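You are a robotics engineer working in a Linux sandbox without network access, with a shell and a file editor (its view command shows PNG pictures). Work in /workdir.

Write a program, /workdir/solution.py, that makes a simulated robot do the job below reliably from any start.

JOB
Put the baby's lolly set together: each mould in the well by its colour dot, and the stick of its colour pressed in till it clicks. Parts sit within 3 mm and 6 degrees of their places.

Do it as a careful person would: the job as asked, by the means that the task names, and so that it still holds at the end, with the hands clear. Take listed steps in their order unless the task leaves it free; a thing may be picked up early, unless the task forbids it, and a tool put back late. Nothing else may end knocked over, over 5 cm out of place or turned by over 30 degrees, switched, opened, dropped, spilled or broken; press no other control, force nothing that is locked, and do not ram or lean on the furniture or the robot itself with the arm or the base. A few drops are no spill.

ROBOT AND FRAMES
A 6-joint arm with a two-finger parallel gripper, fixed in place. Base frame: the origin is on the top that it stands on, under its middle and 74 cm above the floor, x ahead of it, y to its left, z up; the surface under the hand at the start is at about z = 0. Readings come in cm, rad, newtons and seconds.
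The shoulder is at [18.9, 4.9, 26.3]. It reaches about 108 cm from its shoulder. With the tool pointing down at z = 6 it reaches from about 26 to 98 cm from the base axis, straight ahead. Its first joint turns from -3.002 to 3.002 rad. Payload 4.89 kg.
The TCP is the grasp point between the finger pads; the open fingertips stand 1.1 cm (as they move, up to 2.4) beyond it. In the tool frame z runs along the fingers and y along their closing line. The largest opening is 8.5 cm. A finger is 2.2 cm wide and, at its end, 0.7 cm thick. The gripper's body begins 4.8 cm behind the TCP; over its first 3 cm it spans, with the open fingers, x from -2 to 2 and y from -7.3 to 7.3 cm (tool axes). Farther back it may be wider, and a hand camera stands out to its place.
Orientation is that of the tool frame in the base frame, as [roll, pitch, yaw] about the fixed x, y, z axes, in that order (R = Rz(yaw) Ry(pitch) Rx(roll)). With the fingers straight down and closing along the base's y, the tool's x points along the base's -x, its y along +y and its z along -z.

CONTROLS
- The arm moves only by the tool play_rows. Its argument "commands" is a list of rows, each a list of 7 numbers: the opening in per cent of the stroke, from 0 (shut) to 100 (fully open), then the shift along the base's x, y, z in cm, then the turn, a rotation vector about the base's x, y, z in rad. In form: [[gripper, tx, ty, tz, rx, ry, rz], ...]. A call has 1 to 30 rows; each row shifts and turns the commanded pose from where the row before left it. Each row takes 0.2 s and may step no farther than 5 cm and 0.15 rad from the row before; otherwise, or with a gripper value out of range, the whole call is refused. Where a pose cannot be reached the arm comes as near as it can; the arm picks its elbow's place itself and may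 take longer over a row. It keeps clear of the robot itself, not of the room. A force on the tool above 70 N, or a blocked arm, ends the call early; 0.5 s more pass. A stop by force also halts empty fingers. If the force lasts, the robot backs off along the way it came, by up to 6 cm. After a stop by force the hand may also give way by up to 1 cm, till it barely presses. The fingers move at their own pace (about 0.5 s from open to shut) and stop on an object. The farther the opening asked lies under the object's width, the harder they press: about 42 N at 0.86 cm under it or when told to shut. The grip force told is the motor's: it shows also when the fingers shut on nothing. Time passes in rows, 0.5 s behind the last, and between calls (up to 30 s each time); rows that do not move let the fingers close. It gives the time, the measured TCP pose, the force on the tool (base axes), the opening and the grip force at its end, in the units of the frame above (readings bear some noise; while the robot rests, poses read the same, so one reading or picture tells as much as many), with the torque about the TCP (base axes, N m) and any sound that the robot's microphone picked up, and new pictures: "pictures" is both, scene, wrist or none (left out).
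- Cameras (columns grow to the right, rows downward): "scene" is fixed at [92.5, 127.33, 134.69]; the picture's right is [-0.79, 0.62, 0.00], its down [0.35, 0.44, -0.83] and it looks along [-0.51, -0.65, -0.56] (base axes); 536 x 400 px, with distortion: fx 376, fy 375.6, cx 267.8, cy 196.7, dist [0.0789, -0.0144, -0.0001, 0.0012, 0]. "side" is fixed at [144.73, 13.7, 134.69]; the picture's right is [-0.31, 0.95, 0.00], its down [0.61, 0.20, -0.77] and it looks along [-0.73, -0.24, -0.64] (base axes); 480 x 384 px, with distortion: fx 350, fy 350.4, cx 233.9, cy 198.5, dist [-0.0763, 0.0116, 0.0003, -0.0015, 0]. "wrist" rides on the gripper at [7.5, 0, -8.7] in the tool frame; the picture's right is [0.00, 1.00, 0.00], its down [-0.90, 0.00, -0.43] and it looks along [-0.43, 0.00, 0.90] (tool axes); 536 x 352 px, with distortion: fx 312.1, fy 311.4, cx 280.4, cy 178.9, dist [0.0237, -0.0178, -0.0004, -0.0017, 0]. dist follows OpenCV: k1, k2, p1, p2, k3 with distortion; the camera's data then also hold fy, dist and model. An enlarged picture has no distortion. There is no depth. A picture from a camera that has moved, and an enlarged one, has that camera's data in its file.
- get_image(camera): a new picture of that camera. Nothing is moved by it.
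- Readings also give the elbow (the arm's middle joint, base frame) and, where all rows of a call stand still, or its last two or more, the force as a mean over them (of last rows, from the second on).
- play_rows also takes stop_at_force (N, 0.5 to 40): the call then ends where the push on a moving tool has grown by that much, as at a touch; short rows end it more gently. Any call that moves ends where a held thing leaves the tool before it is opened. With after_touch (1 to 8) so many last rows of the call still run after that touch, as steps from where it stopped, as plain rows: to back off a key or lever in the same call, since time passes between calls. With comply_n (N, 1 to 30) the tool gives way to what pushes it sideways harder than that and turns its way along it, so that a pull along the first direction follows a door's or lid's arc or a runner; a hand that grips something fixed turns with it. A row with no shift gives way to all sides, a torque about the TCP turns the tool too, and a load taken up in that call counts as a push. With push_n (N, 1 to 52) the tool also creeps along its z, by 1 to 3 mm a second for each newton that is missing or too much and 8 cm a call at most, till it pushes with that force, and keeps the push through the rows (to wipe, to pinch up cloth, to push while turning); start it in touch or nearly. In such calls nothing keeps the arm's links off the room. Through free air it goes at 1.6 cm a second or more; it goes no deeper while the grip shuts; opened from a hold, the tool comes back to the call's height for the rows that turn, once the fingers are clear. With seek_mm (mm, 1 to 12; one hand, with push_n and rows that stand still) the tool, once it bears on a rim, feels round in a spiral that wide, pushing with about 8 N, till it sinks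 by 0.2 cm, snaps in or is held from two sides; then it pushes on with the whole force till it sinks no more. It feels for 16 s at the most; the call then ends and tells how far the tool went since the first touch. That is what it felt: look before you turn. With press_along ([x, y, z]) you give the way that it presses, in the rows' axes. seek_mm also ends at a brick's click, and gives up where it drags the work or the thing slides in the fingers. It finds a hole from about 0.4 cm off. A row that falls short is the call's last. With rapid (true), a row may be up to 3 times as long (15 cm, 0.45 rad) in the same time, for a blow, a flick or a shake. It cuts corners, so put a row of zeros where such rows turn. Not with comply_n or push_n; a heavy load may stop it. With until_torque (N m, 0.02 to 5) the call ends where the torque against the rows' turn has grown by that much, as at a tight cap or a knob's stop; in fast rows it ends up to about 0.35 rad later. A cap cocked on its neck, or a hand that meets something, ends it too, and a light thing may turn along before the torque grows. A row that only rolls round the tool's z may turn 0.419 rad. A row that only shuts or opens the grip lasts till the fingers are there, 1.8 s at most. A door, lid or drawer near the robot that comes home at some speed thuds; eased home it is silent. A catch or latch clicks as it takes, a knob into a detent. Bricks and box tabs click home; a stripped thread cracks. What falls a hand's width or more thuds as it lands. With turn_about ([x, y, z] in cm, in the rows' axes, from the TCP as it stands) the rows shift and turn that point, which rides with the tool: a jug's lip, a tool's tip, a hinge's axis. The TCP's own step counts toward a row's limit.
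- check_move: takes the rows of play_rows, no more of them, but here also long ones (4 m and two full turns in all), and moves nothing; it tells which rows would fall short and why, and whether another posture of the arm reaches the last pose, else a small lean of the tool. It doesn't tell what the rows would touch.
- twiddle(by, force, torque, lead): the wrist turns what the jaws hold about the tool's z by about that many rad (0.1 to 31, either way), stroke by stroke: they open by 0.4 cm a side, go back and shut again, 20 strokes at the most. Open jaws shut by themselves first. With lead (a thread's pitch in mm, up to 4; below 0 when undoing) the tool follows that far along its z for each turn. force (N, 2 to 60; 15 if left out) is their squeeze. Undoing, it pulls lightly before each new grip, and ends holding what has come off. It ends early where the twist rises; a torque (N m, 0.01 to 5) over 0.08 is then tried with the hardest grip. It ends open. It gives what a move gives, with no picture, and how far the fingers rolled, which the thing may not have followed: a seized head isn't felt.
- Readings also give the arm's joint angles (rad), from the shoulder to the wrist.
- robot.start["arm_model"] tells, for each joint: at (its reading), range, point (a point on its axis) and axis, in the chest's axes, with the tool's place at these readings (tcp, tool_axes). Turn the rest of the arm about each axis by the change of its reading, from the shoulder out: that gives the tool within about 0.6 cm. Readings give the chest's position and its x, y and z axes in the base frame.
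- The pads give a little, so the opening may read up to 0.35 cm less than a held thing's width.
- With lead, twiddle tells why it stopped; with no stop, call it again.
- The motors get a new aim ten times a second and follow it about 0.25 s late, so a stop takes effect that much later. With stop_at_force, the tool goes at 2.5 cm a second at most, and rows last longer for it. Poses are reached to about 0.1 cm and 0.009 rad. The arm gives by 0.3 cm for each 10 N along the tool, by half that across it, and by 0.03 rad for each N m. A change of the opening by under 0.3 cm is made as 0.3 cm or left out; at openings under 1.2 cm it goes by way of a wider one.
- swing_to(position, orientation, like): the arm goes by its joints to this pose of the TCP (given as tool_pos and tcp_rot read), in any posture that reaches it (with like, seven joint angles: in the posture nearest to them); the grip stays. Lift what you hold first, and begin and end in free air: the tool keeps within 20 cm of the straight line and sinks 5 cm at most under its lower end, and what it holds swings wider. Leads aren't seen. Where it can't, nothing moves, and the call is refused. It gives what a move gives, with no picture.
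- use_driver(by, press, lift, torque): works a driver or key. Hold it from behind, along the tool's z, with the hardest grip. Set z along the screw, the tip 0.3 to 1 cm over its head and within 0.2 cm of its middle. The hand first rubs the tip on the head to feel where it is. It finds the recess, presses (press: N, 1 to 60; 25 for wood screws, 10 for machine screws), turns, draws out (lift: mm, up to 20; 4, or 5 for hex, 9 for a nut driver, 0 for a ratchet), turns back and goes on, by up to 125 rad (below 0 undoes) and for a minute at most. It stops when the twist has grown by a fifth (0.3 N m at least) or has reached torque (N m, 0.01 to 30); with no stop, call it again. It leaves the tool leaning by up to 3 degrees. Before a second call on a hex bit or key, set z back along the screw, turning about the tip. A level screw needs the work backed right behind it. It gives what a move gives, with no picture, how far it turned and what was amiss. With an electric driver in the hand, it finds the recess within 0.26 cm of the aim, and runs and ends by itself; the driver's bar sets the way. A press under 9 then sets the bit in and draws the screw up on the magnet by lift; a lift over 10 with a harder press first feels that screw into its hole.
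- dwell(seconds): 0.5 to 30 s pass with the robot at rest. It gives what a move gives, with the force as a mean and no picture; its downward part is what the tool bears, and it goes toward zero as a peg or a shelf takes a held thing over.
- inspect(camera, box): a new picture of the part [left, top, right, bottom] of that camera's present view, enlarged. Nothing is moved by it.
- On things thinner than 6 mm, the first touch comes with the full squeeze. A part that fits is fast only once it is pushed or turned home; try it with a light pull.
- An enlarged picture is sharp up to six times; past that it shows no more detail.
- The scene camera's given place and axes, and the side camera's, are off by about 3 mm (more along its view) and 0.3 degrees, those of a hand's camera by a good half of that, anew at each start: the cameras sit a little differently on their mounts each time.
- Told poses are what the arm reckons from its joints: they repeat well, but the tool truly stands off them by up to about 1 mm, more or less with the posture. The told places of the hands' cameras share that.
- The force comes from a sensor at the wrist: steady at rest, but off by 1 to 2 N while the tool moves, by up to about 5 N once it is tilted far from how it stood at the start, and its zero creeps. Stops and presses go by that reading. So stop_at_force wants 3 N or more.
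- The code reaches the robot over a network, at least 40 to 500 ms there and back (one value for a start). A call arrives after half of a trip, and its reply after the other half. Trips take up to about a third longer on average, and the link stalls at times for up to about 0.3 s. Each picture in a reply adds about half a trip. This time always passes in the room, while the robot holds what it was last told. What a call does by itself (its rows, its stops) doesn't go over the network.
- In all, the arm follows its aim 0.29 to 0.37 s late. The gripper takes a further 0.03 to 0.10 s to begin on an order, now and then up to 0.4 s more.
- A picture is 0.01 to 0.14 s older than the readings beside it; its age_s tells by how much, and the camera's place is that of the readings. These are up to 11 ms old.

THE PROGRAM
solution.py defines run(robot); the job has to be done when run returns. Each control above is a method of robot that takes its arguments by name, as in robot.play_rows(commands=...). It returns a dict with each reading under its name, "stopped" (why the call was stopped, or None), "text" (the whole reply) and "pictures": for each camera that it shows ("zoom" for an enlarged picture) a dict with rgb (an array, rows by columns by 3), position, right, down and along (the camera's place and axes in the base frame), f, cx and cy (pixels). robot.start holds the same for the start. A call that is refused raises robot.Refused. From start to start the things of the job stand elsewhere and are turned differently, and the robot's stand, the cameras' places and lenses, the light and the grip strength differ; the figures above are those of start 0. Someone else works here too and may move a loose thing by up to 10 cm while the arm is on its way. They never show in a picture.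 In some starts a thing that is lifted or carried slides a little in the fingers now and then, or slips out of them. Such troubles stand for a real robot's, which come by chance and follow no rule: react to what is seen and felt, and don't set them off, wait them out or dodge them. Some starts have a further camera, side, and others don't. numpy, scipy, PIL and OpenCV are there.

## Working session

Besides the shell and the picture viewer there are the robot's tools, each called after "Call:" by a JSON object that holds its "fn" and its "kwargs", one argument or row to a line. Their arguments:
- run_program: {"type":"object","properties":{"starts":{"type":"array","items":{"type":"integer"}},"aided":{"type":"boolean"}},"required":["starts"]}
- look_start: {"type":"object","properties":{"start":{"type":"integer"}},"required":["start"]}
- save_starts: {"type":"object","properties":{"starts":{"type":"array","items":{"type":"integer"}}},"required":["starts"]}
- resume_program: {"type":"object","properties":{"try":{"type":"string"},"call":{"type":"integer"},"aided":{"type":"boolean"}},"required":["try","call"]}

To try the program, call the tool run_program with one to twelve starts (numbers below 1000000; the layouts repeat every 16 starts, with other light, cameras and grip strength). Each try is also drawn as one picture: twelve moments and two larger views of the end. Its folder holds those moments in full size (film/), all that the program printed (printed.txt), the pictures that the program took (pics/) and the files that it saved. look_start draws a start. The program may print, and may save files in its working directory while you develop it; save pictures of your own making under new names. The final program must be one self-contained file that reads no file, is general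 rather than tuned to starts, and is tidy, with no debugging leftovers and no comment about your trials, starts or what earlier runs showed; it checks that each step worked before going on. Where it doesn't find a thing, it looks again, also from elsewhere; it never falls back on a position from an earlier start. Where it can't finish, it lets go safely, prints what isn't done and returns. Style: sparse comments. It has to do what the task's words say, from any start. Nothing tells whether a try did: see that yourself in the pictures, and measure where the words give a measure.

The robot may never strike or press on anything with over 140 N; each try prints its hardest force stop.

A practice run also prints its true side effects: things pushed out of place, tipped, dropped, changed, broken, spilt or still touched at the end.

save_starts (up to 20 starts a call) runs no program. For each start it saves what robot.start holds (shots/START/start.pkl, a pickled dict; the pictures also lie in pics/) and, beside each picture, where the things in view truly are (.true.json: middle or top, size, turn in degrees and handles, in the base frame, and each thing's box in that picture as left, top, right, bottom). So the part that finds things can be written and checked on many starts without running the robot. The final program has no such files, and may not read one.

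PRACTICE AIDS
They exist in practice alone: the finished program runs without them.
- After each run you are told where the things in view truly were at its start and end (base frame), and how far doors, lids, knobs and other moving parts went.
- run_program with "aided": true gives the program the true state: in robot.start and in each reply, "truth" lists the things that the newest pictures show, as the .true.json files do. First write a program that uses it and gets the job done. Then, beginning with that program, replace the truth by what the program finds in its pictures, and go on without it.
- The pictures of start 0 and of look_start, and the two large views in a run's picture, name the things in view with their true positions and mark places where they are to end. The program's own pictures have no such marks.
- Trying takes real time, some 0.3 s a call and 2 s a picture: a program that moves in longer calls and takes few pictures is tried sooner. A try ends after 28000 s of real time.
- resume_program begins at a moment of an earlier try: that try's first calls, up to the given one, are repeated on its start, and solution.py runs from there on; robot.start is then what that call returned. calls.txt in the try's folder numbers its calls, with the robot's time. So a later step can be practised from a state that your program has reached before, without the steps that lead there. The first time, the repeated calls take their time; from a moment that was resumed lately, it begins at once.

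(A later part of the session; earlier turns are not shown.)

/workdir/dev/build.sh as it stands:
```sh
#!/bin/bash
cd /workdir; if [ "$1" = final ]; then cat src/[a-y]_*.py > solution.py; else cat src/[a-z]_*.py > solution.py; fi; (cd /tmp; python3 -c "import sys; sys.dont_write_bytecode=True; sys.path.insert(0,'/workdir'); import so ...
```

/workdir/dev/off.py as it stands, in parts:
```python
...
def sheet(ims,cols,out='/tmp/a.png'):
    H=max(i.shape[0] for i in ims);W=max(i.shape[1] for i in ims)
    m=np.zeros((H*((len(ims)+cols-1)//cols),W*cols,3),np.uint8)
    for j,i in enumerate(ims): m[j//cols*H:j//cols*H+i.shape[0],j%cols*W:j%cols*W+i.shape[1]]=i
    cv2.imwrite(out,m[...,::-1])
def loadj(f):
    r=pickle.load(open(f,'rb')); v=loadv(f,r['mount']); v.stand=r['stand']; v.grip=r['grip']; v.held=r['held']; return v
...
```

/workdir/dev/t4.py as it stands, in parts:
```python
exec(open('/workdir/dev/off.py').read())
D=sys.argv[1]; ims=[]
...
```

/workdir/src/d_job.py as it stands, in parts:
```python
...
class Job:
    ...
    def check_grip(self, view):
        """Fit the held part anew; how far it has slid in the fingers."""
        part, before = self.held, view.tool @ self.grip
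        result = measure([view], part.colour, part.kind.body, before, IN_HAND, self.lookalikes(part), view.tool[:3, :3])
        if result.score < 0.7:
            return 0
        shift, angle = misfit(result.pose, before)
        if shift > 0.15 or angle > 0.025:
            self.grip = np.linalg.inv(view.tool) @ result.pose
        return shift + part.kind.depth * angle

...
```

View /tmp/a.png

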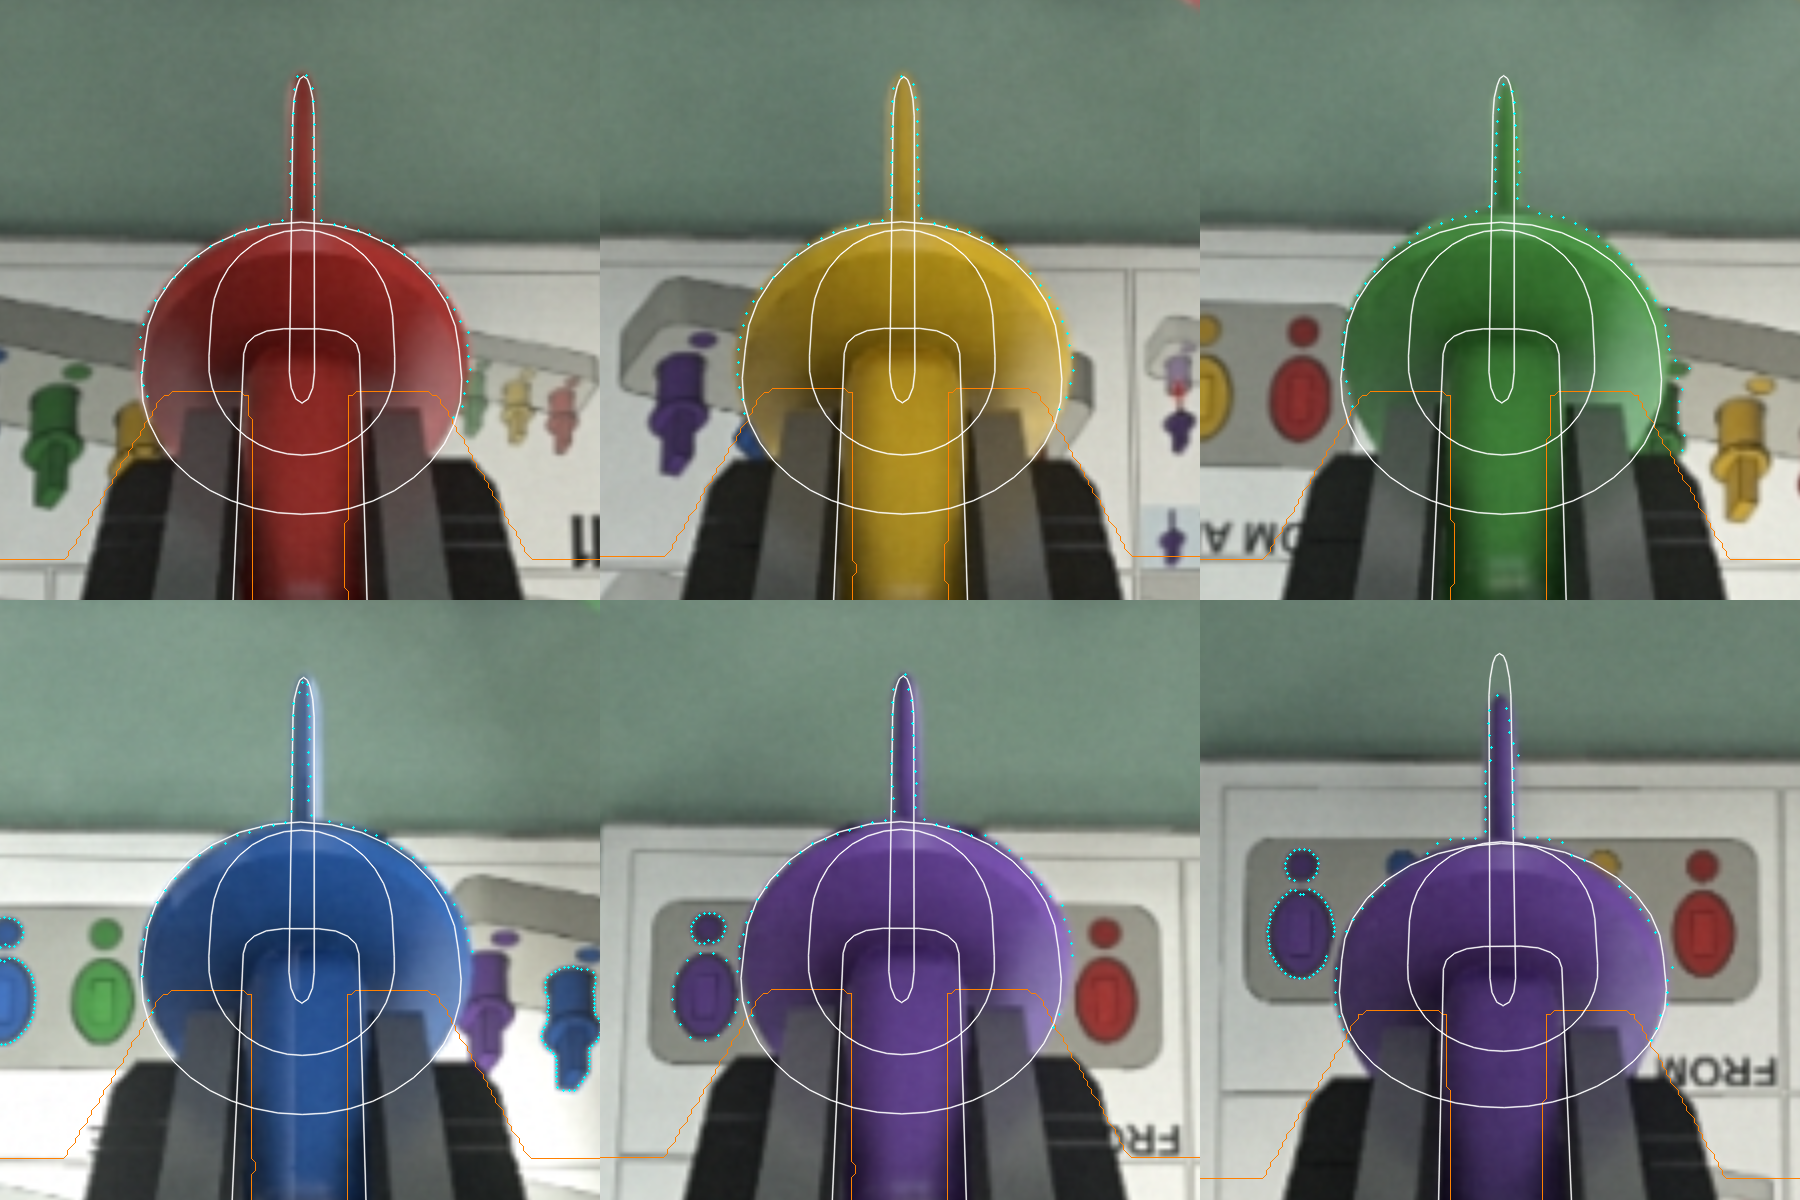

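```bash
cd /workdir; python3 - <<'EOF'
p='src/d_job.py'; s=open(p).read()
s=s.replace("        if shift > 0.15 or angle > 0.025:\n            self.grip = np.linalg.inv(view.tool) @ result.pose\n        return shift + part.kind.depth * angle",
"        if shift < (0.15 if part.name == 'mould' else 0.45) and angle < (0.05 if part.name == 'mould' else 0.13):\n            return 0\n        self.grip = np.linalg.inv(view.tool) @ result.pose\n        return shift + part.kind.depth * angle")
open(p,'w').write(s)
EOF
dev/build.sh
```

```text
1155 solution.py
```

Call:
{"fn": "run_program", "kwargs": {
  "starts": [1,2,3,4,5,9],
  "aided": true
}}

```text
start 1: the program ran to its end; ended at 518 s after 519 calls; force stops 0; side effects: none; picture: runs/012_start1/film.png
truly, at the start (base frame, cm): lolly stand middle [41.8, 9.1, 1.8], turned -130.0 degrees; red lolly mould middle [75.8, 26.1, 3.5], turned -143.0 degrees; yellow lolly mould middle [61.6, 26.6, 3.5], turned -143.0 degrees; green lolly mould middle [70.3, 33.3, 3.5], turned -143.0 degrees; blue lolly mould middle [67.0, 19.4, 3.5], turned -143.0 degrees; purple lolly mould middle [68.7, 26.4, 3.5], turned -143.0 degrees; red lolly stick middle [34.0, -25.5, 5.1], turned -42.0 degrees; yellow lolly stick middle [22.0, -14.7, 5.1], turned -42.0 degrees; green lolly stick middle [30.0, -21.9, 5.1], turned -42.0 degrees; blue lolly stick middle [18.0, -11.0, 5.1], turned -42.0 degrees; purple lolly stick middle [26.0, -18.3, 5.1], turned -42.0 degrees; cream mould tray middle [68.7, 26.4, 0.7], turned -143.0 degrees
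truly, at the end (base frame, cm): lolly stand middle [41.8, 9.1, 1.8], turned -130.0 degrees; red lolly mould middle [49.8, 17.6, 3.9], turned -130.0 degrees; yellow lolly mould middle [46.1, 13.0, 3.9], turned -126.0 degrees; green lolly mould middle [42.4, 8.6, 3.9], turned -128.0 degrees; blue lolly mould middle [38.8, 4.1, 3.9], turned -130.0 degrees; purple lolly mould middle [35.1, -0.4, 3.9], turned -130.0 degrees; red lolly stick middle [49.7, 17.6, 6.5], turned -130.0 degrees; yellow lolly stick middle [46.1, 13.0, 6.5], turned 51.0 degrees; green lolly stick middle [30.0, -21.8, 5.1], turned -42.0 degrees; blue lolly stick middle [18.0, -11.0, 5.1], turned -42.0 degrees; purple lolly stick middle [26.1, -18.3, 5.1], turned -38.0 degrees; cream stick tray middle [26.0, -18.2, 2.8], turned -132.0 degrees; leaflet middle [63.3, -12.3, 13.3], turned -135.0 degrees
249 s (call 206): green stick: the green stick is not where it was
270 s (call 227): green stick: the green stick is not where it was
292 s (call 248): green stick: the green stick is not where it was
314 s (call 269): green stick: the green stick is not where it was
336 s (call 290): green stick: the green stick is not where it was
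357 s (call 311): green stick: the green stick is not where it was
395 s (call 354): blue stick: there is no room to grasp the blue stick
399 s (call 371): blue stick: there is no room to grasp the blue stick
403 s (call 388): blue stick: there is no room to grasp the blue stick
406 s (call 405): blue stick: there is no room to grasp the blue stick
410 s (call 422): blue stick: there is no room to grasp the blue stick
414 s (call 439): blue stick: there is no room to grasp the blue stick
478 s (call 486): purple stick: no way to there
487 s (call 491): purple stick: there is no room to bring the purple stick home
490 s (call 496): purple stick: there is no room to bring the purple stick home
494 s (call 501): purple stick: there is no room to bring the purple stick home
497 s (call 506): purple stick: there is no room to bring the purple stick home
501 s (call 511): purple stick: there is no room to bring the purple stick home
518 s (call 519): Not done: green stick, blue stick, purple stick

start 2: the program ran to its end; ended at 513 s after 427 calls; force stops 0; side effects: none; picture: runs/012_start2/film.png
truly, at the start (base frame, cm): lolly stand middle [50.3, -26.2, 1.8], turned 176.0 degrees; red lolly mould middle [87.3, -34.7, 3.5], turned -172.0 degrees; yellow lolly mould middle [75.1, -27.4, 3.5], turned -172.0 degrees; green lolly mould middle [86.0, -25.8, 3.5], turned -172.0 degrees; blue lolly mould middle [76.4, -36.3, 3.5], turned -172.0 degrees; purple lolly mould middle [81.2, -31.0, 3.5], turned -172.0 degrees; red lolly stick middle [22.1, -41.3, 5.1], turned -92.0 degrees; yellow lolly stick middle [22.6, -25.1, 5.1], turned -92.0 degrees; green lolly stick middle [22.2, -35.9, 5.1], turned -92.0 degrees; blue lolly stick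 middle [22.7, -19.7, 5.1], turned -92.0 degrees; purple lolly stick middle [22.4, -30.5, 5.1], turned -92.0 degrees
truly, at the end (base frame, cm): lolly stand middle [50.3, -26.2, 1.8], turned 176.0 degrees; red lolly mould middle [61.8, -27.9, 3.9], turned 176.0 degrees; yellow lolly mould middle [56.1, -27.4, 3.9], turned 178.0 degrees; green lolly mould middle [50.2, -27.0, 3.9], turned 178.0 degrees; blue lolly mould middle [44.4, -26.7, 3.9], turned 176.0 degrees; purple lolly mould middle [38.6, -26.2, 3.9], turned 176.0 degrees; red lolly stick middle [61.8, -27.9, 6.6], turned -4.0 degrees; yellow lolly stick middle [56.0, -27.3, 6.5], turned -4.0 degrees; green lolly stick middle [50.2, -27.0, 6.5], turned -4.0 degrees; blue lolly stick middle [22.7, -19.7, 5.1], turned -92.0 degrees; purple lolly stick middle [38.6, -26.2, 6.6], turned -4.0 degrees; cream stick tray middle [22.4, -30.5, 2.8], turned 178.0 degrees; leaflet middle [50.2, -53.5, 13.3], turned 180.0 degrees
316 s (call 262): blue stick: the blue stick is not where it was
343 s (call 285): blue stick: the blue stick has moved
348 s (call 292): blue stick: the blue stick is not where it was
376 s (call 316): blue stick: the blue stick is not where it was
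404 s (call 339): blue stick: the blue stick is not where it was
431 s (call 362): blue stick: the blue stick is not where it was
513 s (call 427): Not done: blue stick

start 3: the program ran to its end; ended at 927 s after 625 calls; force stops 0; side effects: none; picture: runs/012_start3/film.png
truly, at the start (base frame, cm): lolly stand middle [49.3, -19.2, 1.8], turned -161.0 degrees; red lolly mould middle [84.9, -21.5, 3.5], turned -168.0 degrees; yellow lolly mould middle [72.3, -15.0, 3.5], turned -168.0 degrees; green lolly mould middle [83.0, -12.7, 3.5], turned -168.0 degrees; blue lolly mould middle [74.2, -23.8, 3.5], turned -168.0 degrees; purple lolly mould middle [78.6, -18.2, 3.5], turned -168.0 degrees; red lolly stick middle [18.5, -34.4, 5.1], turned -102.0 degrees; yellow lolly stick middle [21.8, -18.5, 5.1], turned -102.0 degrees; green lolly stick middle [19.6, -29.1, 5.1], turned -102.0 degrees; blue lolly stick middle [22.9, -13.2, 5.1], turned -102.0 degrees; purple lolly stick middle [20.7, -23.8, 5.1], turned -102.0 degrees; leaflet middle [50.2, -46.4, 13.3], turned 180.0 degrees; cream mould tray middle [78.6, -18.2, 0.7], turned -168.0 degrees; cream stick tray middle [20.7, -23.8, 2.8], turned 168.0 degrees
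truly, at the end (base frame, cm): lolly stand middle [49.3, -19.2, 1.8], turned -161.0 degrees; red lolly mould middle [60.4, -16.0, 3.9], turned -158.0 degrees; yellow lolly mould middle [55.0, -17.9, 3.9], turned -158.0 degrees; green lolly mould middle [49.5, -20.0, 3.9], turned -160.0 degrees; blue lolly mould middle [44.0, -21.8, 3.9], turned -161.0 degrees; purple lolly mould middle [38.6, -23.8, 3.9], turned -157.0 degrees; red lolly stick middle [60.4, -16.0, 6.5], turned 20.0 degrees; yellow lolly stick middle [31.6, -23.2, 1.9], turned -35.0 degrees; green lolly stick middle [49.5, -20.0, 6.6], turned 20.0 degrees; blue lolly stick middle [44.0, -21.8, 6.5], turned 19.0 degrees; purple lolly stick middle [34.6, -30.2, 1.9], turned 7.0 degrees; cream stick tray middle [20.6, -23.8, 2.8], turned 168.0 degrees; leaflet middle [50.2, -46.4, 13.3], turned 180.0 degrees
's line, as far along as the tool got
260 s (call 177): yellow stick: the arm was stopped: stopped in row 8: the force on the tool changed by as much as was asked; the commanded pose now lies on the row's line, as far along as the tool got
277 s (call 188): yellow stick: the arm was stopped: stopped in row 8: the force on the tool changed by as much as was asked; the commanded pose now lies on the row's line, as far along as the tool got
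294 s (call 199): yellow stick: the arm was stopped: stopped in row 8: the force on the tool changed by as much as was asked; the commanded pose now lies on the row's line, as far along as the tool got
311 s (call 210): yellow stick: the arm was stopped: stopped in row 8: the force on the tool changed by as much as was asked; the commanded pose now lies on the row's line, as far along as the tool got
443 s (call 292): green stick: the stick did not click
456 s (call 303): green stick: the green stick is not where it was
502 s (call 339): green stick: the green stick is not in sight
548 s (call 375): green stick: the green stick is not in sight
594 s (call 411): green stick: the green stick is not in sight
640 s (call 447): green stick: the green stick is not in sight
821 s (call 562): purple stick: the arm was stopped: stopped in row 8: the force on the tool changed by as much as was asked; the commanded pose now lies on the row's line, as far along as the tool got
839 s (call 573): purple stick: the arm was stopped: stopped in row 8: the force on the tool changed by as much as was asked; the commanded pose now lies on the row's line, as far along as the tool got
856 s (call 584): purple stick: the arm was stopped: stopped in row 8: the force on the tool changed by as much as was asked; the commanded pose now lies on the row's line, as far along as the tool got
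873 s (call 595): purple stick: the arm was stopped: stopped in row 8: the force on the tool changed by as much as was asked; the commanded pose now lies on the row's line, as far along as the tool got
890 s (call 606): purple stick: the arm was stopped: stopped in row 8: the force on the tool changed by as much as was asked; the commanded pose now lies on the row's line, as far along as the tool got
908 s (call 617): purple stick: the arm was stopped: stopped in row 8: the force on the tool changed by as much as was asked; the commanded pose now lies on the row's line, as far along as the tool got
926 s (call 625): Not done: yellow stick, green stick, purple stick

start 4: the program ran to its end; ended at 425 s after 353 calls; force stops 0; side effects: none; picture: runs/012_start4/film.png
truly, at the start (base frame, cm): lolly stand middle [47.5, -20.7, 1.8], turned 159.0 degrees; red lolly mould middle [82.0, -31.4, 3.5], turned 180.0 degrees; yellow lolly mould middle [71.0, -22.3, 3.5], turned 180.0 degrees; green lolly mould middle [82.0, -22.4, 3.5], turned 180.0 degrees; blue lolly mould middle [71.0, -31.3, 3.5], turned 180.0 degrees; purple lolly mould middle [76.5, -26.9, 3.5], turned 180.0 degrees; red lolly stick middle [18.1, -38.7, 5.1], turned -91.0 degrees; yellow lolly stick middle [18.5, -22.5, 5.1], turned -91.0 degrees; green lolly stick middle [18.3, -33.3, 5.1], turned -91.0 degrees; blue lolly stick middle [18.6, -17.1, 5.1], turned -91.0 degrees; purple lolly stick middle [18.4, -27.9, 5.1], turned -91.0 degrees; leaflet middle [46.7, -50.0, 13.3], turned 180.0 degrees; cream stick tray middle [18.4, -27.9, 2.8], turned 179.0 degrees
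truly, at the end (base frame, cm): lolly stand middle [47.5, -20.7, 1.8], turned 159.0 degrees; red lolly mould middle [58.0, -25.6, 3.9], turned 159.0 degrees; yellow lolly mould middle [52.6, -23.4, 3.9], turned 159.0 degrees; green lolly mould middle [47.1, -21.4, 3.9], turned 159.0 degrees; blue lolly mould middle [41.9, -19.4, 3.9], turned 160.0 degrees; purple lolly mould middle [36.4, -17.3, 3.9], turned 159.0 degrees; red lolly stick middle [58.0, -25.6, 6.6], turned 158.0 degrees; yellow lolly stick middle [52.7, -23.4, 6.6], turned -21.0 degrees; green lolly stick middle [47.1, -21.4, 6.5], turned -21.0 degrees; blue lolly stick middle [41.9, -19.3, 6.5], turned -21.0 degrees; purple lolly stick middle [36.4, -17.3, 6.6], turned -21.0 degrees; cream stick tray middle [18.3, -27.9, 2.8], turned 179.0 degrees; leaflet middle [46.7, -50.0, 13.3], turned 180.0 degrees; toy xylophone middle [46.7, -16.9, -23.8], turned 180.0 degrees; cream mould tray middle [76.5, -26.9, 0.7], turned 180.0 degrees
425 s (call 353): The lolly set is put together.

start 5: the program ran to its end; ended at 40 s after 43 calls; force stops 0; side effects: none; picture: runs/012_start5/film.png
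truly, at the start (base frame, cm): lolly stand middle [46.1, -22.0, 1.8], turned 178.0 degrees; red lolly mould middle [83.8, -31.7, 3.5], turned 170.0 degrees; yellow lolly mould middle [74.4, -21.0, 3.5], turned 170.0 degrees; green lolly mould middle [85.3, -22.8, 3.5], turned 170.0 degrees; blue lolly mould middle [72.9, -29.8, 3.5], turned 170.0 degrees; purple lolly mould middle [79.1, -26.3, 3.5], turned 170.0 degrees; red lolly stick middle [16.7, -38.2, 5.1], turned -98.0 degrees; yellow lolly stick middle [19.0, -22.2, 5.1], turned -98.0 degrees; green lolly stick middle [17.5, -32.9, 5.1], turned -98.0 degrees; blue lolly stick middle [19.8, -16.8, 5.1], turned -98.0 degrees; purple lolly stick middle [18.3, -27.5, 5.1], turned -98.0 degrees; leaflet middle [46.7, -50.0, 13.3], turned 180.0 degrees; cream stick tray middle [18.3, -27.5, 2.8], turned 172.0 degrees
truly, at the end (base frame, cm): lolly stand middle [46.1, -22.0, 1.8], turned 178.0 degrees; red lolly mould middle [83.8, -31.7, 3.5], turned 170.0 degrees; yellow lolly mould middle [74.4, -21.0, 3.5], turned 170.0 degrees; green lolly mould middle [85.3, -22.8, 3.5], turned 170.0 degrees; blue lolly mould middle [72.9, -29.8, 3.5], turned 170.0 degrees; purple lolly mould middle [79.1, -26.3, 3.5], turned 170.0 degrees; red lolly stick middle [16.7, -38.2, 5.1], turned -98.0 degrees; yellow lolly stick middle [19.0, -22.2, 5.1], turned -98.0 degrees; green lolly stick middle [17.5, -32.9, 5.1], turned -98.0 degrees; blue lolly stick middle [19.8, -16.8, 5.1], turned -98.0 degrees; purple lolly stick middle [18.3, -27.5, 5.1], turned -98.0 degrees; leaflet middle [46.7, -50.0, 13.3], turned 180.0 degrees; cream stick tray middle [18.3, -27.5, 2.8], turned 172.0 degrees
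38 s (call 41): Stopped: no way to there
40 s (call 43): Not done: red mould, red stick, yellow mould, yellow stick, green mould, green stick, blue mould, blue stick, purple mould, purple stick

start 9: the program ran to its end; ended at 659 s after 494 calls; force stops 0; side effects: none; picture: runs/012_start9/film.png
truly, at the start (base frame, cm): lolly stand middle [44.6, 6.4, 1.8], turned -135.0 degrees; red lolly mould middle [73.6, 26.2, 3.5], turned -135.0 degrees; yellow lolly mould middle [59.4, 24.8, 3.5], turned -135.0 degrees; green lolly mould middle [67.2, 32.6, 3.5], turned -135.0 degrees; blue lolly mould middle [65.8, 18.4, 3.5], turned -135.0 degrees; purple lolly mould middle [66.5, 25.5, 3.5], turned -135.0 degrees; red lolly stick middle [34.4, -25.0, 5.1], turned -52.0 degrees; yellow lolly stick middle [24.3, -12.3, 5.1], turned -52.0 degrees; green lolly stick middle [31.0, -20.8, 5.1], turned -52.0 degrees; blue lolly stick middle [20.9, -8.1, 5.1], turned -52.0 degrees; purple lolly stick middle [27.7, -16.6, 5.1], turned -52.0 degrees; cream mould tray middle [66.5, 25.5, 0.7], turned -135.0 degrees; leaflet middle [63.7, -12.2, 13.3], turned -135.0 degrees
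truly, at the end (base frame, cm): lolly stand middle [44.6, 6.4, 1.8], turned -135.0 degrees; red lolly mould middle [53.3, 14.0, 3.9], turned -135.0 degrees; yellow lolly mould middle [49.3, 10.0, 3.9], turned -135.0 degrees; green lolly mould middle [45.1, 5.8, 3.9], turned -132.0 degrees; blue lolly mould middle [41.0, 1.6, 3.9], turned -135.0 degrees; purple lolly mould middle [36.9, -2.3, 3.9], turned -135.0 degrees; red lolly stick middle [53.3, 14.1, 6.6], turned -135.0 degrees; yellow lolly stick middle [33.1, -5.3, 2.7], turned -140.0 degrees; green lolly stick middle [31.0, -20.8, 5.1], turned -52.0 degrees; blue lolly stick middle [41.0, 1.7, 6.6], turned -135.0 degrees; purple lolly stick middle [36.9, -2.3, 6.5], turned 45.0 degrees; cream stick tray middle [27.7, -16.6, 2.8], turned -142.0 degrees; leaflet middle [63.7, -12.2, 13.3], turned -135.0 degrees; cream mould tray middle [66.5, 25.5, 0.7], turned -135.0 degrees
197 s (call 150): yellow stick: the arm was stopped: stopped in row 8: the force on the tool changed by as much as was asked; the commanded pose now lies on the row's line, as far along as the tool got
212 s (call 161): yellow stick: the arm was stopped: stopped in row 7: the force on the tool changed by as much as was asked; the commanded pose now lies on the row's line, as far along as the tool got
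227 s (call 172): yellow stick: the arm was stopped: stopped in row 7: the force on the tool changed by as much as was asked; the commanded pose now lies on the row's line, as far along as the tool got
242 s (call 183): yellow stick: the arm was stopped: stopped in row 7: the force on the tool changed by as much as was asked; the commanded pose now lies on the row's line, as far along as the tool got
257 s (call 194): yellow stick: the arm was stopped: stopped in row 7: the force on the tool changed by as much as was asked; the commanded pose now lies on the row's line, as far along as the tool got
272 s (call 205): yellow stick: the arm was stopped: stopped in row 7: the force on the tool changed by as much as was asked; the commanded pose now lies on the row's line, as far along as the tool got
335 s (call 246): green stick: the green stick is not where it was
362 s (call 269): green stick: the green stick is not where it was
388 s (call 292): green stick: the green stick is not where it was
415 s (call 315): green stick: the green stick is not where it was
442 s (call 338): green stick: the green stick is not where it was
469 s (call 361): green stick: the green stick is not where it was
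659 s (call 494): Not done: yellow stick, green stick
```

```bash
cd /workdir; for s in 1 2 3 4 5 9; do echo "== $s"; grep -n "MOVED" runs/012_start$s/trace.txt | cut -c1-160 | head -12; done
echo; for s in 1 2 9; do echo "== $s"; grep -B9 -m1 "not where it was" runs/012_start$s/trace.txt | cut -c1-200; done; echo == 5; tail -12 runs/012_start5/trace.txt | cut -c1-330
```

```text
== 1
== 2
== 3
249: 325.5    MOVED yellow lolly stick [22.5, -18.7, 8.7] -102.0 40 -> [31.4, -23.3, 1.9] -40.0 109
660: 921.9    MOVED purple lolly stick [21.5, -24.2, 8.6] -100.0 44 -> [34.6, -30.2, 1.9] 7.0 109
== 4
== 5
== 9

== 1
 240.1      fit remeasure<inspect green mould score 0.98 [42.35 8.67 3.89] yaw 50.5 tilt 0.0 | err [-0.05 0.07 -0.01] yaw -1.5 true tilt 0 moved [0.080 0.001]
 245.4 #203 travel<pick 19 [26.79 -25.31 17.80] F [0.9 -2.2 -0.7] M [0.27 0.12 0.12] w 3.34 0.1 j7 -2.445 
 245.4 #204 LOOK v046 pick<fit_in drift [-0.03 -0.01 -0.00] bearing 228 slant 25
 245.4      fit remeasure<pick green stick score 0.71 [30.07 -21.79 4.90] yaw 137.9 tilt 0.0 | err [0.07 0.11 -0.20] yaw -0.1 true tilt 0 moved [0.105 0.004]
 245.4      fit remeasure<pick green stick score 0.69 [29.66 -22.32 5.08] yaw 137.5 tilt 13.5 | err [-0.34 -0.42 -0.02] yaw -0.5 true tilt 0 moved [0.527 0.235]
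 248.7 #205 pick<fit_in 12 [28.48 -23.54 12.83] F [1.6 -2.5 0.2] M [0.26 0.23 0.17] w 3.34 0.0 j7 -2.384 
 248.7 #206 LOOK v047 pick<fit_in drift [0.00 0.01 0.00] bearing 228 slant 25
 248.7      fit remeasure<pick green stick score 0.68 [30.07 -21.77 4.88] yaw 137.5 tilt 0.1 | err [0.07 0.13 -0.22] yaw -0.5 true tilt 0 moved [0.031 0.006]
 248.7      fit remeasure<pick green stick score 0.54 [28.02 -24.55 6.82] yaw 133.2 tilt 35.3 | err [-1.98 -2.65 1.72] yaw -4.8 true tilt 0 moved [3.642 0.626]
 248.7 !!!! green stick: the green stick is not where it was
== 2
 309.5 #258 LOOK v058 pick<fit_in drift [-0.04 -0.01 -0.01] bearing -3 slant 25
 309.5      fit remeasure<pick blue stick score 0.98 [22.63 -19.71 4.95] yaw 88.1 tilt 0.0 | err [-0.07 -0.01 -0.15] yaw 0.1 true tilt 0 moved [0.626 0.020]
 312.8 #259 pick<fit_in 12 [25.07 -19.79 12.85] F [0.8 -0.7 0.5] M [0.07 0.10 -0.01] w 3.36 0.1 j7 2.234 
 312.8 #260 LOOK v059 pick<fit_in drift [0.04 0.00 -0.02] bearing -2 slant 25
 312.8      fit remeasure<pick blue stick score 0.98 [22.65 -19.71 4.97] yaw 88.3 tilt 0.1 | err [-0.05 -0.01 -0.13] yaw 0.3 true tilt 0 moved [0.019 0.003]
 315.5 #261 pick<fit_in 9 [23.17 -19.76 8.86] F [0.7 -0.8 0.4] M [0.08 0.11 -0.03] w 3.36 0.0 j7 2.183 
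 315.5 #262 LOOK v060 pick<fit_in drift [0.03 -0.02 0.04] bearing -2 slant 25
 315.5      fit remeasure<pick blue stick score 0.60 [22.63 -19.75 4.99] yaw 88.3 tilt 0.1 | err [-0.07 -0.05 -0.11] yaw 0.3 true tilt 0 moved [0.044 0.000]
 315.5      fit remeasure<pick blue stick score 0.60 [22.77 -19.75 5.06] yaw 88.8 tilt 1.6 | err [0.07 -0.05 -0.04] yaw 0.8 true tilt 0 moved [0.141 0.028]
 315.5 !!!! blue stick: the blue stick is not where it was
== 9
 328.0      fit remeasure<pick green stick score 0.81 [30.79 -20.86 5.19] yaw -52.4 tilt 2.3 | err [-0.21 -0.06 0.09] yaw -0.4 true tilt 0 moved [0.480 0.041]
 331.4 #243 pick<fit_in 11 [29.04 -22.25 12.91] F [-0.6 -0.7 -0.9] M [0.17 -0.15 0.00] w 3.36 0.0 j7 -2.22 
 331.4 #244 LOOK v056 pick<fit_in drift [-0.02 -0.05 0.00] bearing 218 slant 25
 331.4      fit remeasure<pick green stick score 0.78 [31.04 -20.68 4.96] yaw -51.8 tilt 0.0 | err [0.04 0.12 -0.14] yaw 0.2 true tilt 0 moved [0.100 0.010]
 331.4      fit remeasure<pick green stick score 0.78 [30.96 -20.80 4.99] yaw -52.8 tilt 3.1 | err [-0.04 -0.00 -0.11] yaw -0.8 true tilt 0 moved [0.058 0.055]
 334.6 #245 pick<fit_in 10 [30.67 -20.95 8.78] F [-0.9 -0.6 -1.1] M [0.15 -0.19 -0.02] w 3.36 0.1 j7 -2.166 
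 334.6 #246 LOOK v057 pick<fit_in drift [0.01 0.02 -0.01] bearing 218 slant 25
 334.6      fit remeasure<pick green stick score 0.62 [31.06 -20.63 4.97] yaw -51.8 tilt 0.0 | err [0.06 0.17 -0.13] yaw 0.2 true tilt 0 moved [0.050 0.000]
 334.6      fit remeasure<pick green stick score 0.52 [29.01 -22.37 5.90] yaw -49.9 tilt 37.7 | err [-1.99 -1.57 0.80] yaw 2.1 true tilt 0 moved [2.488 0.658]
 334.6 !!!! green stick: the green stick is not where it was
== 5
  35.5 #34 LOOK v011 overviews<survey drift [-0.04 -0.01 0.02] bearing 60 slant 26
  38.0 #36 travel<overviews 8 [26.99 -36.43 41.97] F [1.4 0.0 0.7] M [0.01 0.23 0.11] w 1.49 0.0 j7 0.967 
  38.0 #37 LOOK v012 overviews<survey drift [-0.01 -0.04 -0.02] bearing 30 slant 25
  38.0 #38 check way<travel 5 would fall short: row 3, 4, 5 (row 3: the arm would meet the robot's body; short by 7.0 cm and 0.175 rad; no clear posture reaches the last pose from here; it does with the tool turned by [0.367, 0.33
  38.0 #39 check way<travel 5 would fall short: row 3, 4, 5 (row 3: the arm would meet the robot's body; short by 7.0 cm and 0.175 rad; no clear posture reaches the last pose from here; it does with the tool turned by [0.367, 0.33
  38.0 #40 check way<travel 5 would fall short: row 3, 4, 5 (row 3: the arm would meet the robot's body; short by 7.0 cm and 0.175 rad; no clear posture reaches the last pose from here; it does with the tool turned by [0.367, 0.33
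  38.0 #41 check way<travel 5 would fall short: row 3, 4, 5 (row 3: the arm would meet the robot's body; short by 7.0 cm and 0.175 rad; no clear posture reaches the last pose from here; it does with the tool turned by [0.367, 0.33
  38.0 !!!! Stopped: no way to there
  39.4 #42 withdraw<run 1 [27.03 -36.38 41.99] F [1.2 -0.2 0.7] M [0.02 0.21 0.11] w 1.49 0.0 j7 0.967 
  40.3 #43 withdraw<run 1 [27.02 -36.38 41.98] F [1.1 -0.2 0.8] M [0.03 0.21 0.11] w 1.49 0.0 j7 0.967 
  40.3 !!!! Not done: red mould, red stick, yellow mould, yellow stick, green mould, green stick, blue mould, blue stick, purple mould, purple stick
  40.3 cpu 5.2
```

```bash
cd /workdir; cat > dev/t5.py <<'EOF'
exec(open('/workdir/dev/off.py').read())
ims=[]
for a in sys.argv[1:]:
    r,n,c=a.split(':'); v=loadj(f'/workdir/runs/{r}/v{int(n):03d}.pkl')
    im=v.rgb.copy(); im=cv2.resize(im,None,fx=1.2,fy=1.2); 
    m=cv2.resize(v.masks[c],None,fx=1.2,fy=1.2,interpolation=cv2.INTER_NEAREST)
    cs,_=cv2.findContours(m,cv2.RETR_LIST,cv2.CHAIN_APPROX_SIMPLE); cv2.drawContours(im,cs,-1,(255,255,255) if c!='yellow' else (0,0,255),1)
    cv2.putText(im,a,(5,15),0,.5,(255,0,255),1); ims.append(im)
sheet(ims,2 if len(ims)<5 else 3)
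EOF
python3 dev/t5.py 012_start1:47:green 012_start2:60:blue 012_start9:57:green 012_start2:59:blue; grep "find \|LOOK" runs/012_start5/trace.txt | cut -c1-150 | head -50
```

```text
   7.5 #4 LOOK v001 overviews<survey drift [-0.02 0.02 -0.02] bearing 10 slant 25
   9.8 #7 LOOK v002 overviews<survey drift [-0.00 0.01 -0.03] bearing 30 slant 25
  12.1 #10 LOOK v003 overviews<survey drift [0.01 0.02 0.01] bearing 50 slant 25
  14.3 #13 LOOK v004 overviews<survey drift [-0.01 -0.01 -0.01] bearing 70 slant 26
  16.6 #16 LOOK v005 overviews<survey drift [-0.03 0.01 -0.03] bearing 90 slant 25
  18.9 #19 LOOK v006 overviews<survey drift [-0.04 -0.03 0.00] bearing 110 slant 25
  18.9      find red mould 0.95 [83.70 -31.44 3.10] yaw -8.4 tilt 0.1 | err [-0.10 0.26 -0.40] yaw 1.6 true tilt 0
  18.9      find red mould 0.65 [16.72 -37.90 3.31] yaw -85.0 tilt 0.0 | err [-67.08 -6.20 -0.19] yaw -75.0 true tilt 0
  18.9      find red stick 0.99 [16.98 -38.22 5.16] yaw 83.4 tilt 0.0 | err [0.28 -0.02 0.06] yaw 1.4 true tilt 0
  18.9      find red stick 0.49 [82.52 -30.99 4.96] yaw 27.7 tilt 0.0 | err [65.82 7.21 -0.14] yaw -54.3 true tilt 0
  18.9      find yellow mould 0.83 [74.35 -20.73 2.95] yaw 161.0 tilt 0.1 | err [-0.05 0.27 -0.55] yaw -9.0 true tilt 0
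  18.9      find yellow mould 0.47 [18.82 -21.72 3.39] yaw -76.3 tilt 0.0 | err [-55.58 -0.72 -0.11] yaw -66.3 true tilt 0
  18.9      find yellow stick 0.88 [19.06 -22.02 4.88] yaw 77.9 tilt 0.0 | err [0.06 0.18 -0.22] yaw -4.1 true tilt 0
  18.9      find yellow stick 0.60 [73.55 -21.07 4.96] yaw -61.8 tilt 0.0 | err [54.55 1.13 -0.14] yaw 36.2 true tilt 0
  18.9      find green mould 0.89 [85.02 -22.55 3.17] yaw -0.5 tilt 0.0 | err [-0.28 0.25 -0.33] yaw 9.5 true tilt 0
  18.9      find green mould 0.61 [17.42 -32.46 3.14] yaw -82.1 tilt 0.0 | err [-67.88 -9.66 -0.36] yaw -72.1 true tilt 0
  18.9      find green stick 0.96 [17.69 -32.78 4.87] yaw 84.4 tilt 0.0 | err [0.19 0.12 -0.23] yaw 2.4 true tilt 0
  18.9      find green stick 0.68 [83.47 -22.16 5.10] yaw 68.3 tilt 0.0 | err [65.97 10.74 0.00] yaw -13.7 true tilt 0
  18.9      find blue mould 0.92 [72.84 -29.61 3.01] yaw -5.9 tilt 0.1 | err [-0.06 0.19 -0.49] yaw 4.1 true tilt 0
  18.9      find blue mould 0.45 [19.72 -16.49 3.92] yaw 81.6 tilt 0.0 | err [-53.18 13.31 0.42] yaw -88.4 true tilt 0
  18.9      find blue stick 0.90 [19.82 -16.67 4.82] yaw 81.4 tilt 0.0 | err [0.02 0.13 -0.28] yaw -0.6 true tilt 0
  18.9      find blue stick 0.64 [72.21 -29.21 5.03] yaw 34.3 tilt 0.0 | err [52.41 -12.41 -0.07] yaw -47.7 true tilt 0
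  18.9      find purple mould 0.94 [79.03 -26.10 3.03] yaw -13.5 tilt 0.1 | err [-0.07 0.20 -0.47] yaw -3.5 true tilt 0
  18.9      find purple mould 0.57 [18.18 -27.20 3.34] yaw -77.7 tilt 0.0 | err [-60.92 -0.90 -0.16] yaw -67.7 true tilt 0
  18.9      find purple stick 0.65 [18.44 -27.46 4.84] yaw 84.5 tilt 0.0 | err [0.14 0.04 -0.26] yaw 2.5 true tilt 0
  18.9      find purple stick 0.53 [77.80 -25.75 4.92] yaw 41.2 tilt 0.0 | err [59.50 1.75 -0.18] yaw -40.8 true tilt 0
  23.4 #22 LOOK v007 overviews<survey drift [-0.00 0.03 0.01] bearing 130 slant 25
  25.7 #25 LOOK v008 overviews<survey drift [-0.01 -0.03 -0.02] bearing 150 slant 26
  25.7      find red mould 0.95 [83.70 -31.44 3.10] yaw -8.4 tilt 0.1 | err [-0.10 0.26 -0.40] yaw 1.6 true tilt 0
  25.7      find red mould 0.65 [16.72 -37.90 3.31] yaw -85.0 tilt 0.0 | err [-67.08 -6.20 -0.19] yaw -75.0 true tilt 0
  25.7      find red stick 0.99 [16.98 -38.22 5.16] yaw 83.4 tilt 0.0 | err [0.28 -0.02 0.06] yaw 1.4 true tilt 0
  25.7      find red stick 0.49 [82.52 -30.99 4.96] yaw 27.7 tilt 0.0 | err [65.82 7.21 -0.14] yaw -54.3 true tilt 0
  25.7      find yellow mould 0.83 [74.35 -20.73 2.95] yaw 161.0 tilt 0.1 | err [-0.05 0.27 -0.55] yaw -9.0 true tilt 0
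  25.7      find yellow mould 0.47 [18.82 -21.72 3.39] yaw -76.3 tilt 0.0 | err [-55.58 -0.72 -0.11] yaw -66.3 true tilt 0
  25.7      find yellow stick 0.88 [19.06 -22.02 4.88] yaw 77.9 tilt 0.0 | err [0.06 0.18 -0.22] yaw -4.1 true tilt 0
  25.7      find yellow stick 0.60 [73.55 -21.07 4.96] yaw -61.8 tilt 0.0 | err [54.55 1.13 -0.14] yaw 36.2 true tilt 0
  25.7      find green mould 0.89 [85.02 -22.55 3.17] yaw -0.5 tilt 0.0 | err [-0.28 0.25 -0.33] yaw 9.5 true tilt 0
  25.7      find green mould 0.61 [17.42 -32.46 3.14] yaw -82.1 tilt 0.0 | err [-67.88 -9.66 -0.36] yaw -72.1 true tilt 0
  25.7      find green stick 0.96 [17.69 -32.78 4.87] yaw 84.4 tilt 0.0 | err [0.19 0.12 -0.23] yaw 2.4 true tilt 0
  25.7      find green stick 0.68 [83.47 -22.16 5.10] yaw 68.3 tilt 0.0 | err [65.97 10.74 0.00] yaw -13.7 true tilt 0
  25.7      find blue mould 0.92 [72.84 -29.61 3.01] yaw -5.9 tilt 0.1 | err [-0.06 0.19 -0.49] yaw 4.1 true tilt 0
  25.7      find blue mould 0.45 [19.72 -16.49 3.92] yaw 81.6 tilt 0.0 | err [-53.18 13.31 0.42] yaw -88.4 true tilt 0
  25.7      find blue stick 0.90 [19.82 -16.67 4.82] yaw 81.4 tilt 0.0 | err [0.02 0.13 -0.28] yaw -0.6 true tilt 0
  25.7      find blue stick 0.64 [72.21 -29.21 5.03] yaw 34.3 tilt 0.0 | err [52.41 -12.41 -0.07] yaw -47.7 true tilt 0
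  25.7      find purple mould 0.94 [79.03 -26.10 3.03] yaw -13.5 tilt 0.1 | err [-0.07 0.20 -0.47] yaw -3.5 true tilt 0
  25.7      find purple mould 0.57 [18.18 -27.20 3.34] yaw -77.7 tilt 0.0 | err [-60.92 -0.90 -0.16] yaw -67.7 true tilt 0
  25.7      find purple stick 0.65 [18.44 -27.46 4.84] yaw 84.5 tilt 0.0 | err [0.14 0.04 -0.26] yaw 2.5 true tilt 0
  25.7      find purple stick 0.53 [77.80 -25.75 4.92] yaw 41.2 tilt 0.0 | err [59.50 1.75 -0.18] yaw -40.8 true tilt 0
  30.5 #28 LOOK v009 overviews<survey drift [0.03 -0.02 0.01] bearing 120 slant 25
  33.0 #31 LOOK v010 overviews<survey drift [0.02 0.01 0.01] bearing 90 slant 26
```

View /tmp/a.png

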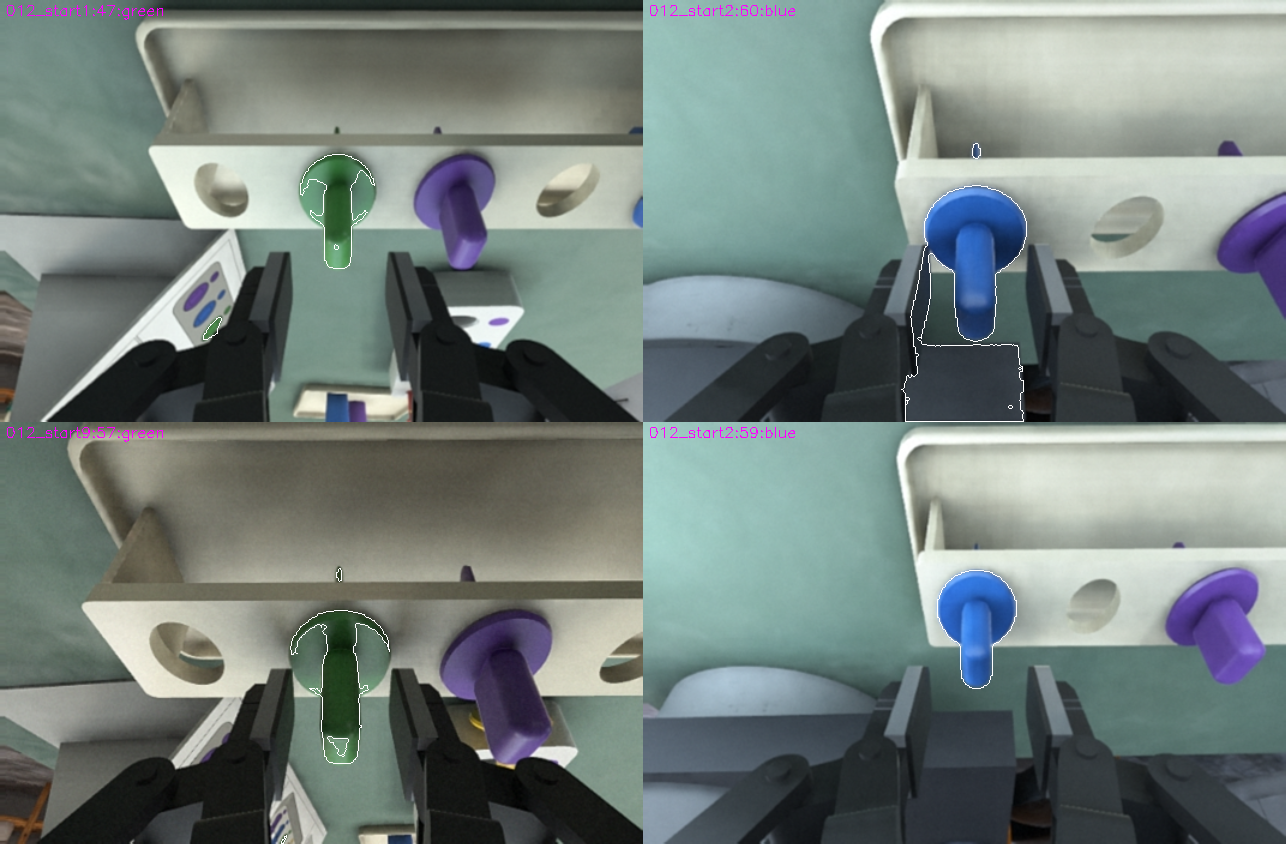

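```bash
cd /workdir; sed -n '/fit remeasure<inspect yellow mould/,+38p' runs/012_start3/trace.txt | cut -c1-215
```

```text
 186.6      fit remeasure<inspect yellow mould score 0.97 [54.97 -17.92 3.89] yaw 20.4 tilt 0.0 | err [-0.03 -0.02 -0.01] yaw -1.6 true tilt 0 moved [0.129 0.014]
 193.1 #132 travel<pick 19 [26.24 -19.41 17.95] F [0.9 1.1 0.8] M [-0.15 0.08 0.11] w 3.36 0.0 j7 2.403 
 193.1 #133 LOOK v032 pick<fit_in drift [-0.05 0.02 -0.01] bearing -11 slant 25
 193.1      fit remeasure<pick yellow stick score 0.95 [21.63 -18.55 4.95] yaw 77.7 tilt 0.0 | err [-0.17 -0.05 -0.15] yaw -0.3 true tilt 0 moved [0.130 0.019]
 197.0 #134 pick<fit_in 12 [23.91 -19.13 12.87] F [0.5 1.2 1.4] M [-0.17 -0.02 0.12] w 3.36 0.0 j7 2.361 
 197.0 #135 LOOK v033 pick<fit_in drift [-0.03 -0.05 -0.00] bearing -12 slant 25
 197.0      fit remeasure<pick yellow stick score 0.97 [21.60 -18.50 4.99] yaw 78.4 tilt 0.0 | err [-0.20 0.00 -0.11] yaw 0.4 true tilt 0 moved [0.075 0.014]
 200.4 #136 pick<fit_in 9 [22.04 -18.53 8.79] F [0.8 0.9 1.5] M [-0.14 0.02 0.11] w 3.36 0.0 j7 2.311 
 200.4 #137 LOOK v034 pick<fit_in drift [-0.02 0.04 -0.03] bearing -12 slant 25
 200.4      fit remeasure<pick yellow stick score 0.98 [21.57 -18.51 4.98] yaw 78.6 tilt 0.1 | err [-0.23 -0.01 -0.12] yaw 0.6 true tilt 0 moved [0.034 0.002]
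 202.3 #138 pick<fit_in 1 [21.97 -18.62 8.81] F [0.9 1.0 1.4] M [-0.14 0.05 0.11] w 3.36 0.0 j7 2.309 
 204.1 #139 pick<fit_in 3 [22.03 -18.68 8.82] F [0.5 1.2 1.6] M [-0.16 0.01 0.10] w 1.2 30.8 j7 2.307 
 206.7 #140 deliver<fit_in 8 [22.02 -18.59 20.47] F [0.4 1.2 0.7] M [-0.17 0.02 0.09] w 1.2 30.3 j7 2.307 
 211.9 #142 travel<see_stand 19 [54.45 -16.41 19.75] F [0.4 -0.4 0.2] M [0.05 0.04 0.02] w 1.2 30.4 j7 0.607 
 211.9 #143 LOOK v035 see_stand<deliver drift [0.02 -0.01 0.00] bearing 110 slant 6
 211.9      stand True 4 [49.25 -19.25 3.60] 19.62 shift [-0.031 -0.023 0.001] mount [0.16 -0.00 -0.04]
 215.6 #146 travel<deliver 7 [54.84 -17.60 20.47] F [-2.0 -1.9 -0.8] M [0.21 -0.28 0.16] w 1.2 30.6 j7 0.712 
 215.6 #147 LOOK v036 deliver<fit_in drift [0.02 0.00 0.02] bearing 110 slant 25
 215.6      stand False 0 [49.25 -19.25 3.60] 19.62 shift [0.000 0.000 0.000] mount [0.16 -0.00 -0.04]
 215.6      fit check_grip<deliver yellow stick score 0.86 [54.86 -17.70 16.53] yaw -160.0 tilt 9.2 | err [-0.04 0.10 -0.17] yaw 0.0 true tilt 0 moved [0.329 0.162]
 215.6          prior [55.00 -18.07 16.63] yaw -160.4 tilt 0.1 | err [0.10 -0.27 -0.07] yaw -0.4 true tilt 0 slide [0.327 -0.016 -0.037 -0.008 0.162 -0.006]
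 218.2 #149 travel<deliver 4 [54.73 -17.32 20.51] F [-2.9 -2.3 -0.7] M [0.25 -0.40 0.28] w 1.2 30.0 j7 0.738 
 218.2 #150 LOOK v037 deliver<fit_in drift [-0.03 0.03 0.03] bearing 109 slant 34
 218.2      stand False 0 [49.25 -19.25 3.60] 19.62 shift [0.000 0.000 0.000] mount [0.16 -0.00 -0.04]
 218.2      fit check_grip<deliver yellow stick score 0.73 [54.75 -17.53 16.69] yaw -161.5 tilt 9.1 | err [-0.25 0.57 -0.11] yaw -0.5 true tilt 9 moved [0.448 0.157]
 218.2          prior [54.95 -18.01 16.64] yaw -160.5 tilt 0.2 | err [-0.05 0.09 -0.16] yaw 0.5 true tilt 9 slide [0.337 -0.045 -0.292 -0.003 0.156 0.020]
 221.0 #152 travel<deliver 4 [54.80 -17.25 20.33] F [-3.7 -2.8 -1.1] M [0.20 -0.45 0.43] w 1.2 30.9 j7 0.714 
 221.0 #153 LOOK v038 deliver<fit_in drift [-0.02 0.01 -0.00] bearing 110 slant 43
 221.0      stand False 0 [49.25 -19.25 3.60] 19.62 shift [0.000 0.000 0.000] mount [0.16 -0.00 -0.04]
 221.0      fit check_grip<deliver yellow stick score 0.84 [55.14 -18.52 16.20] yaw -159.7 tilt 6.1 | err [-0.06 -0.02 -0.70] yaw 0.3 true tilt 18 moved [0.693 0.109]
 221.0          prior [54.96 -18.04 16.59] yaw -160.5 tilt 0.1 | err [-0.24 0.46 -0.31] yaw -0.5 true tilt 18 slide [-0.141 0.027 0.678 0.005 0.106 -0.026]
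 224.4 #154 deliver<fit_in 9 [54.39 -16.39 16.04] F [-3.9 -2.4 -1.0] M [0.15 -0.42 0.51] w 1.2 30.4 j7 0.726 
 226.9 #155 deliver<fit_in 8 [54.47 -16.47 14.00] F [-3.9 -2.9 0.8] M [0.10 -0.46 0.52] w 1.2 29.8 j7 0.726 stopped in row 8: the force on the tool changed by as much as was asked; the commanded pose now lies on the
 226.9 !!!! yellow stick: the arm was stopped: stopped in row 8: the force on the tool changed by as much as was asked; the commanded pose now lies on the row's line, as far along as the tool got
 228.8 #156 withdraw<fit_in 5 [54.44 -16.41 20.59] F [-3.9 -3.0 -1.9] M [0.11 -0.45 0.51] w 1.2 30.5 j7 0.728 
 230.1 #157 deliver<fit_in 1 [54.44 -16.41 20.58] F [-4.0 -2.8 -1.7] M [0.11 -0.45 0.51] w 1.2 30.4 j7 0.728 
 233.4 #159 travel<see_stand 10 [54.33 -16.39 18.83] F [0.4 -0.3 0.4] M [0.03 0.04 0.02] w 1.2 30.6 j7 0.606 
 233.4 #160 LOOK v039 see_stand<deliver drift [-0.05 0.02 0.00] bearing 110 slant 6
 233.4      stand True 4 [49.24 -19.23 3.60] 19.61 shift [-0.012 0.019 -0.000] mount [0.16 -0.00 -0.04]
```

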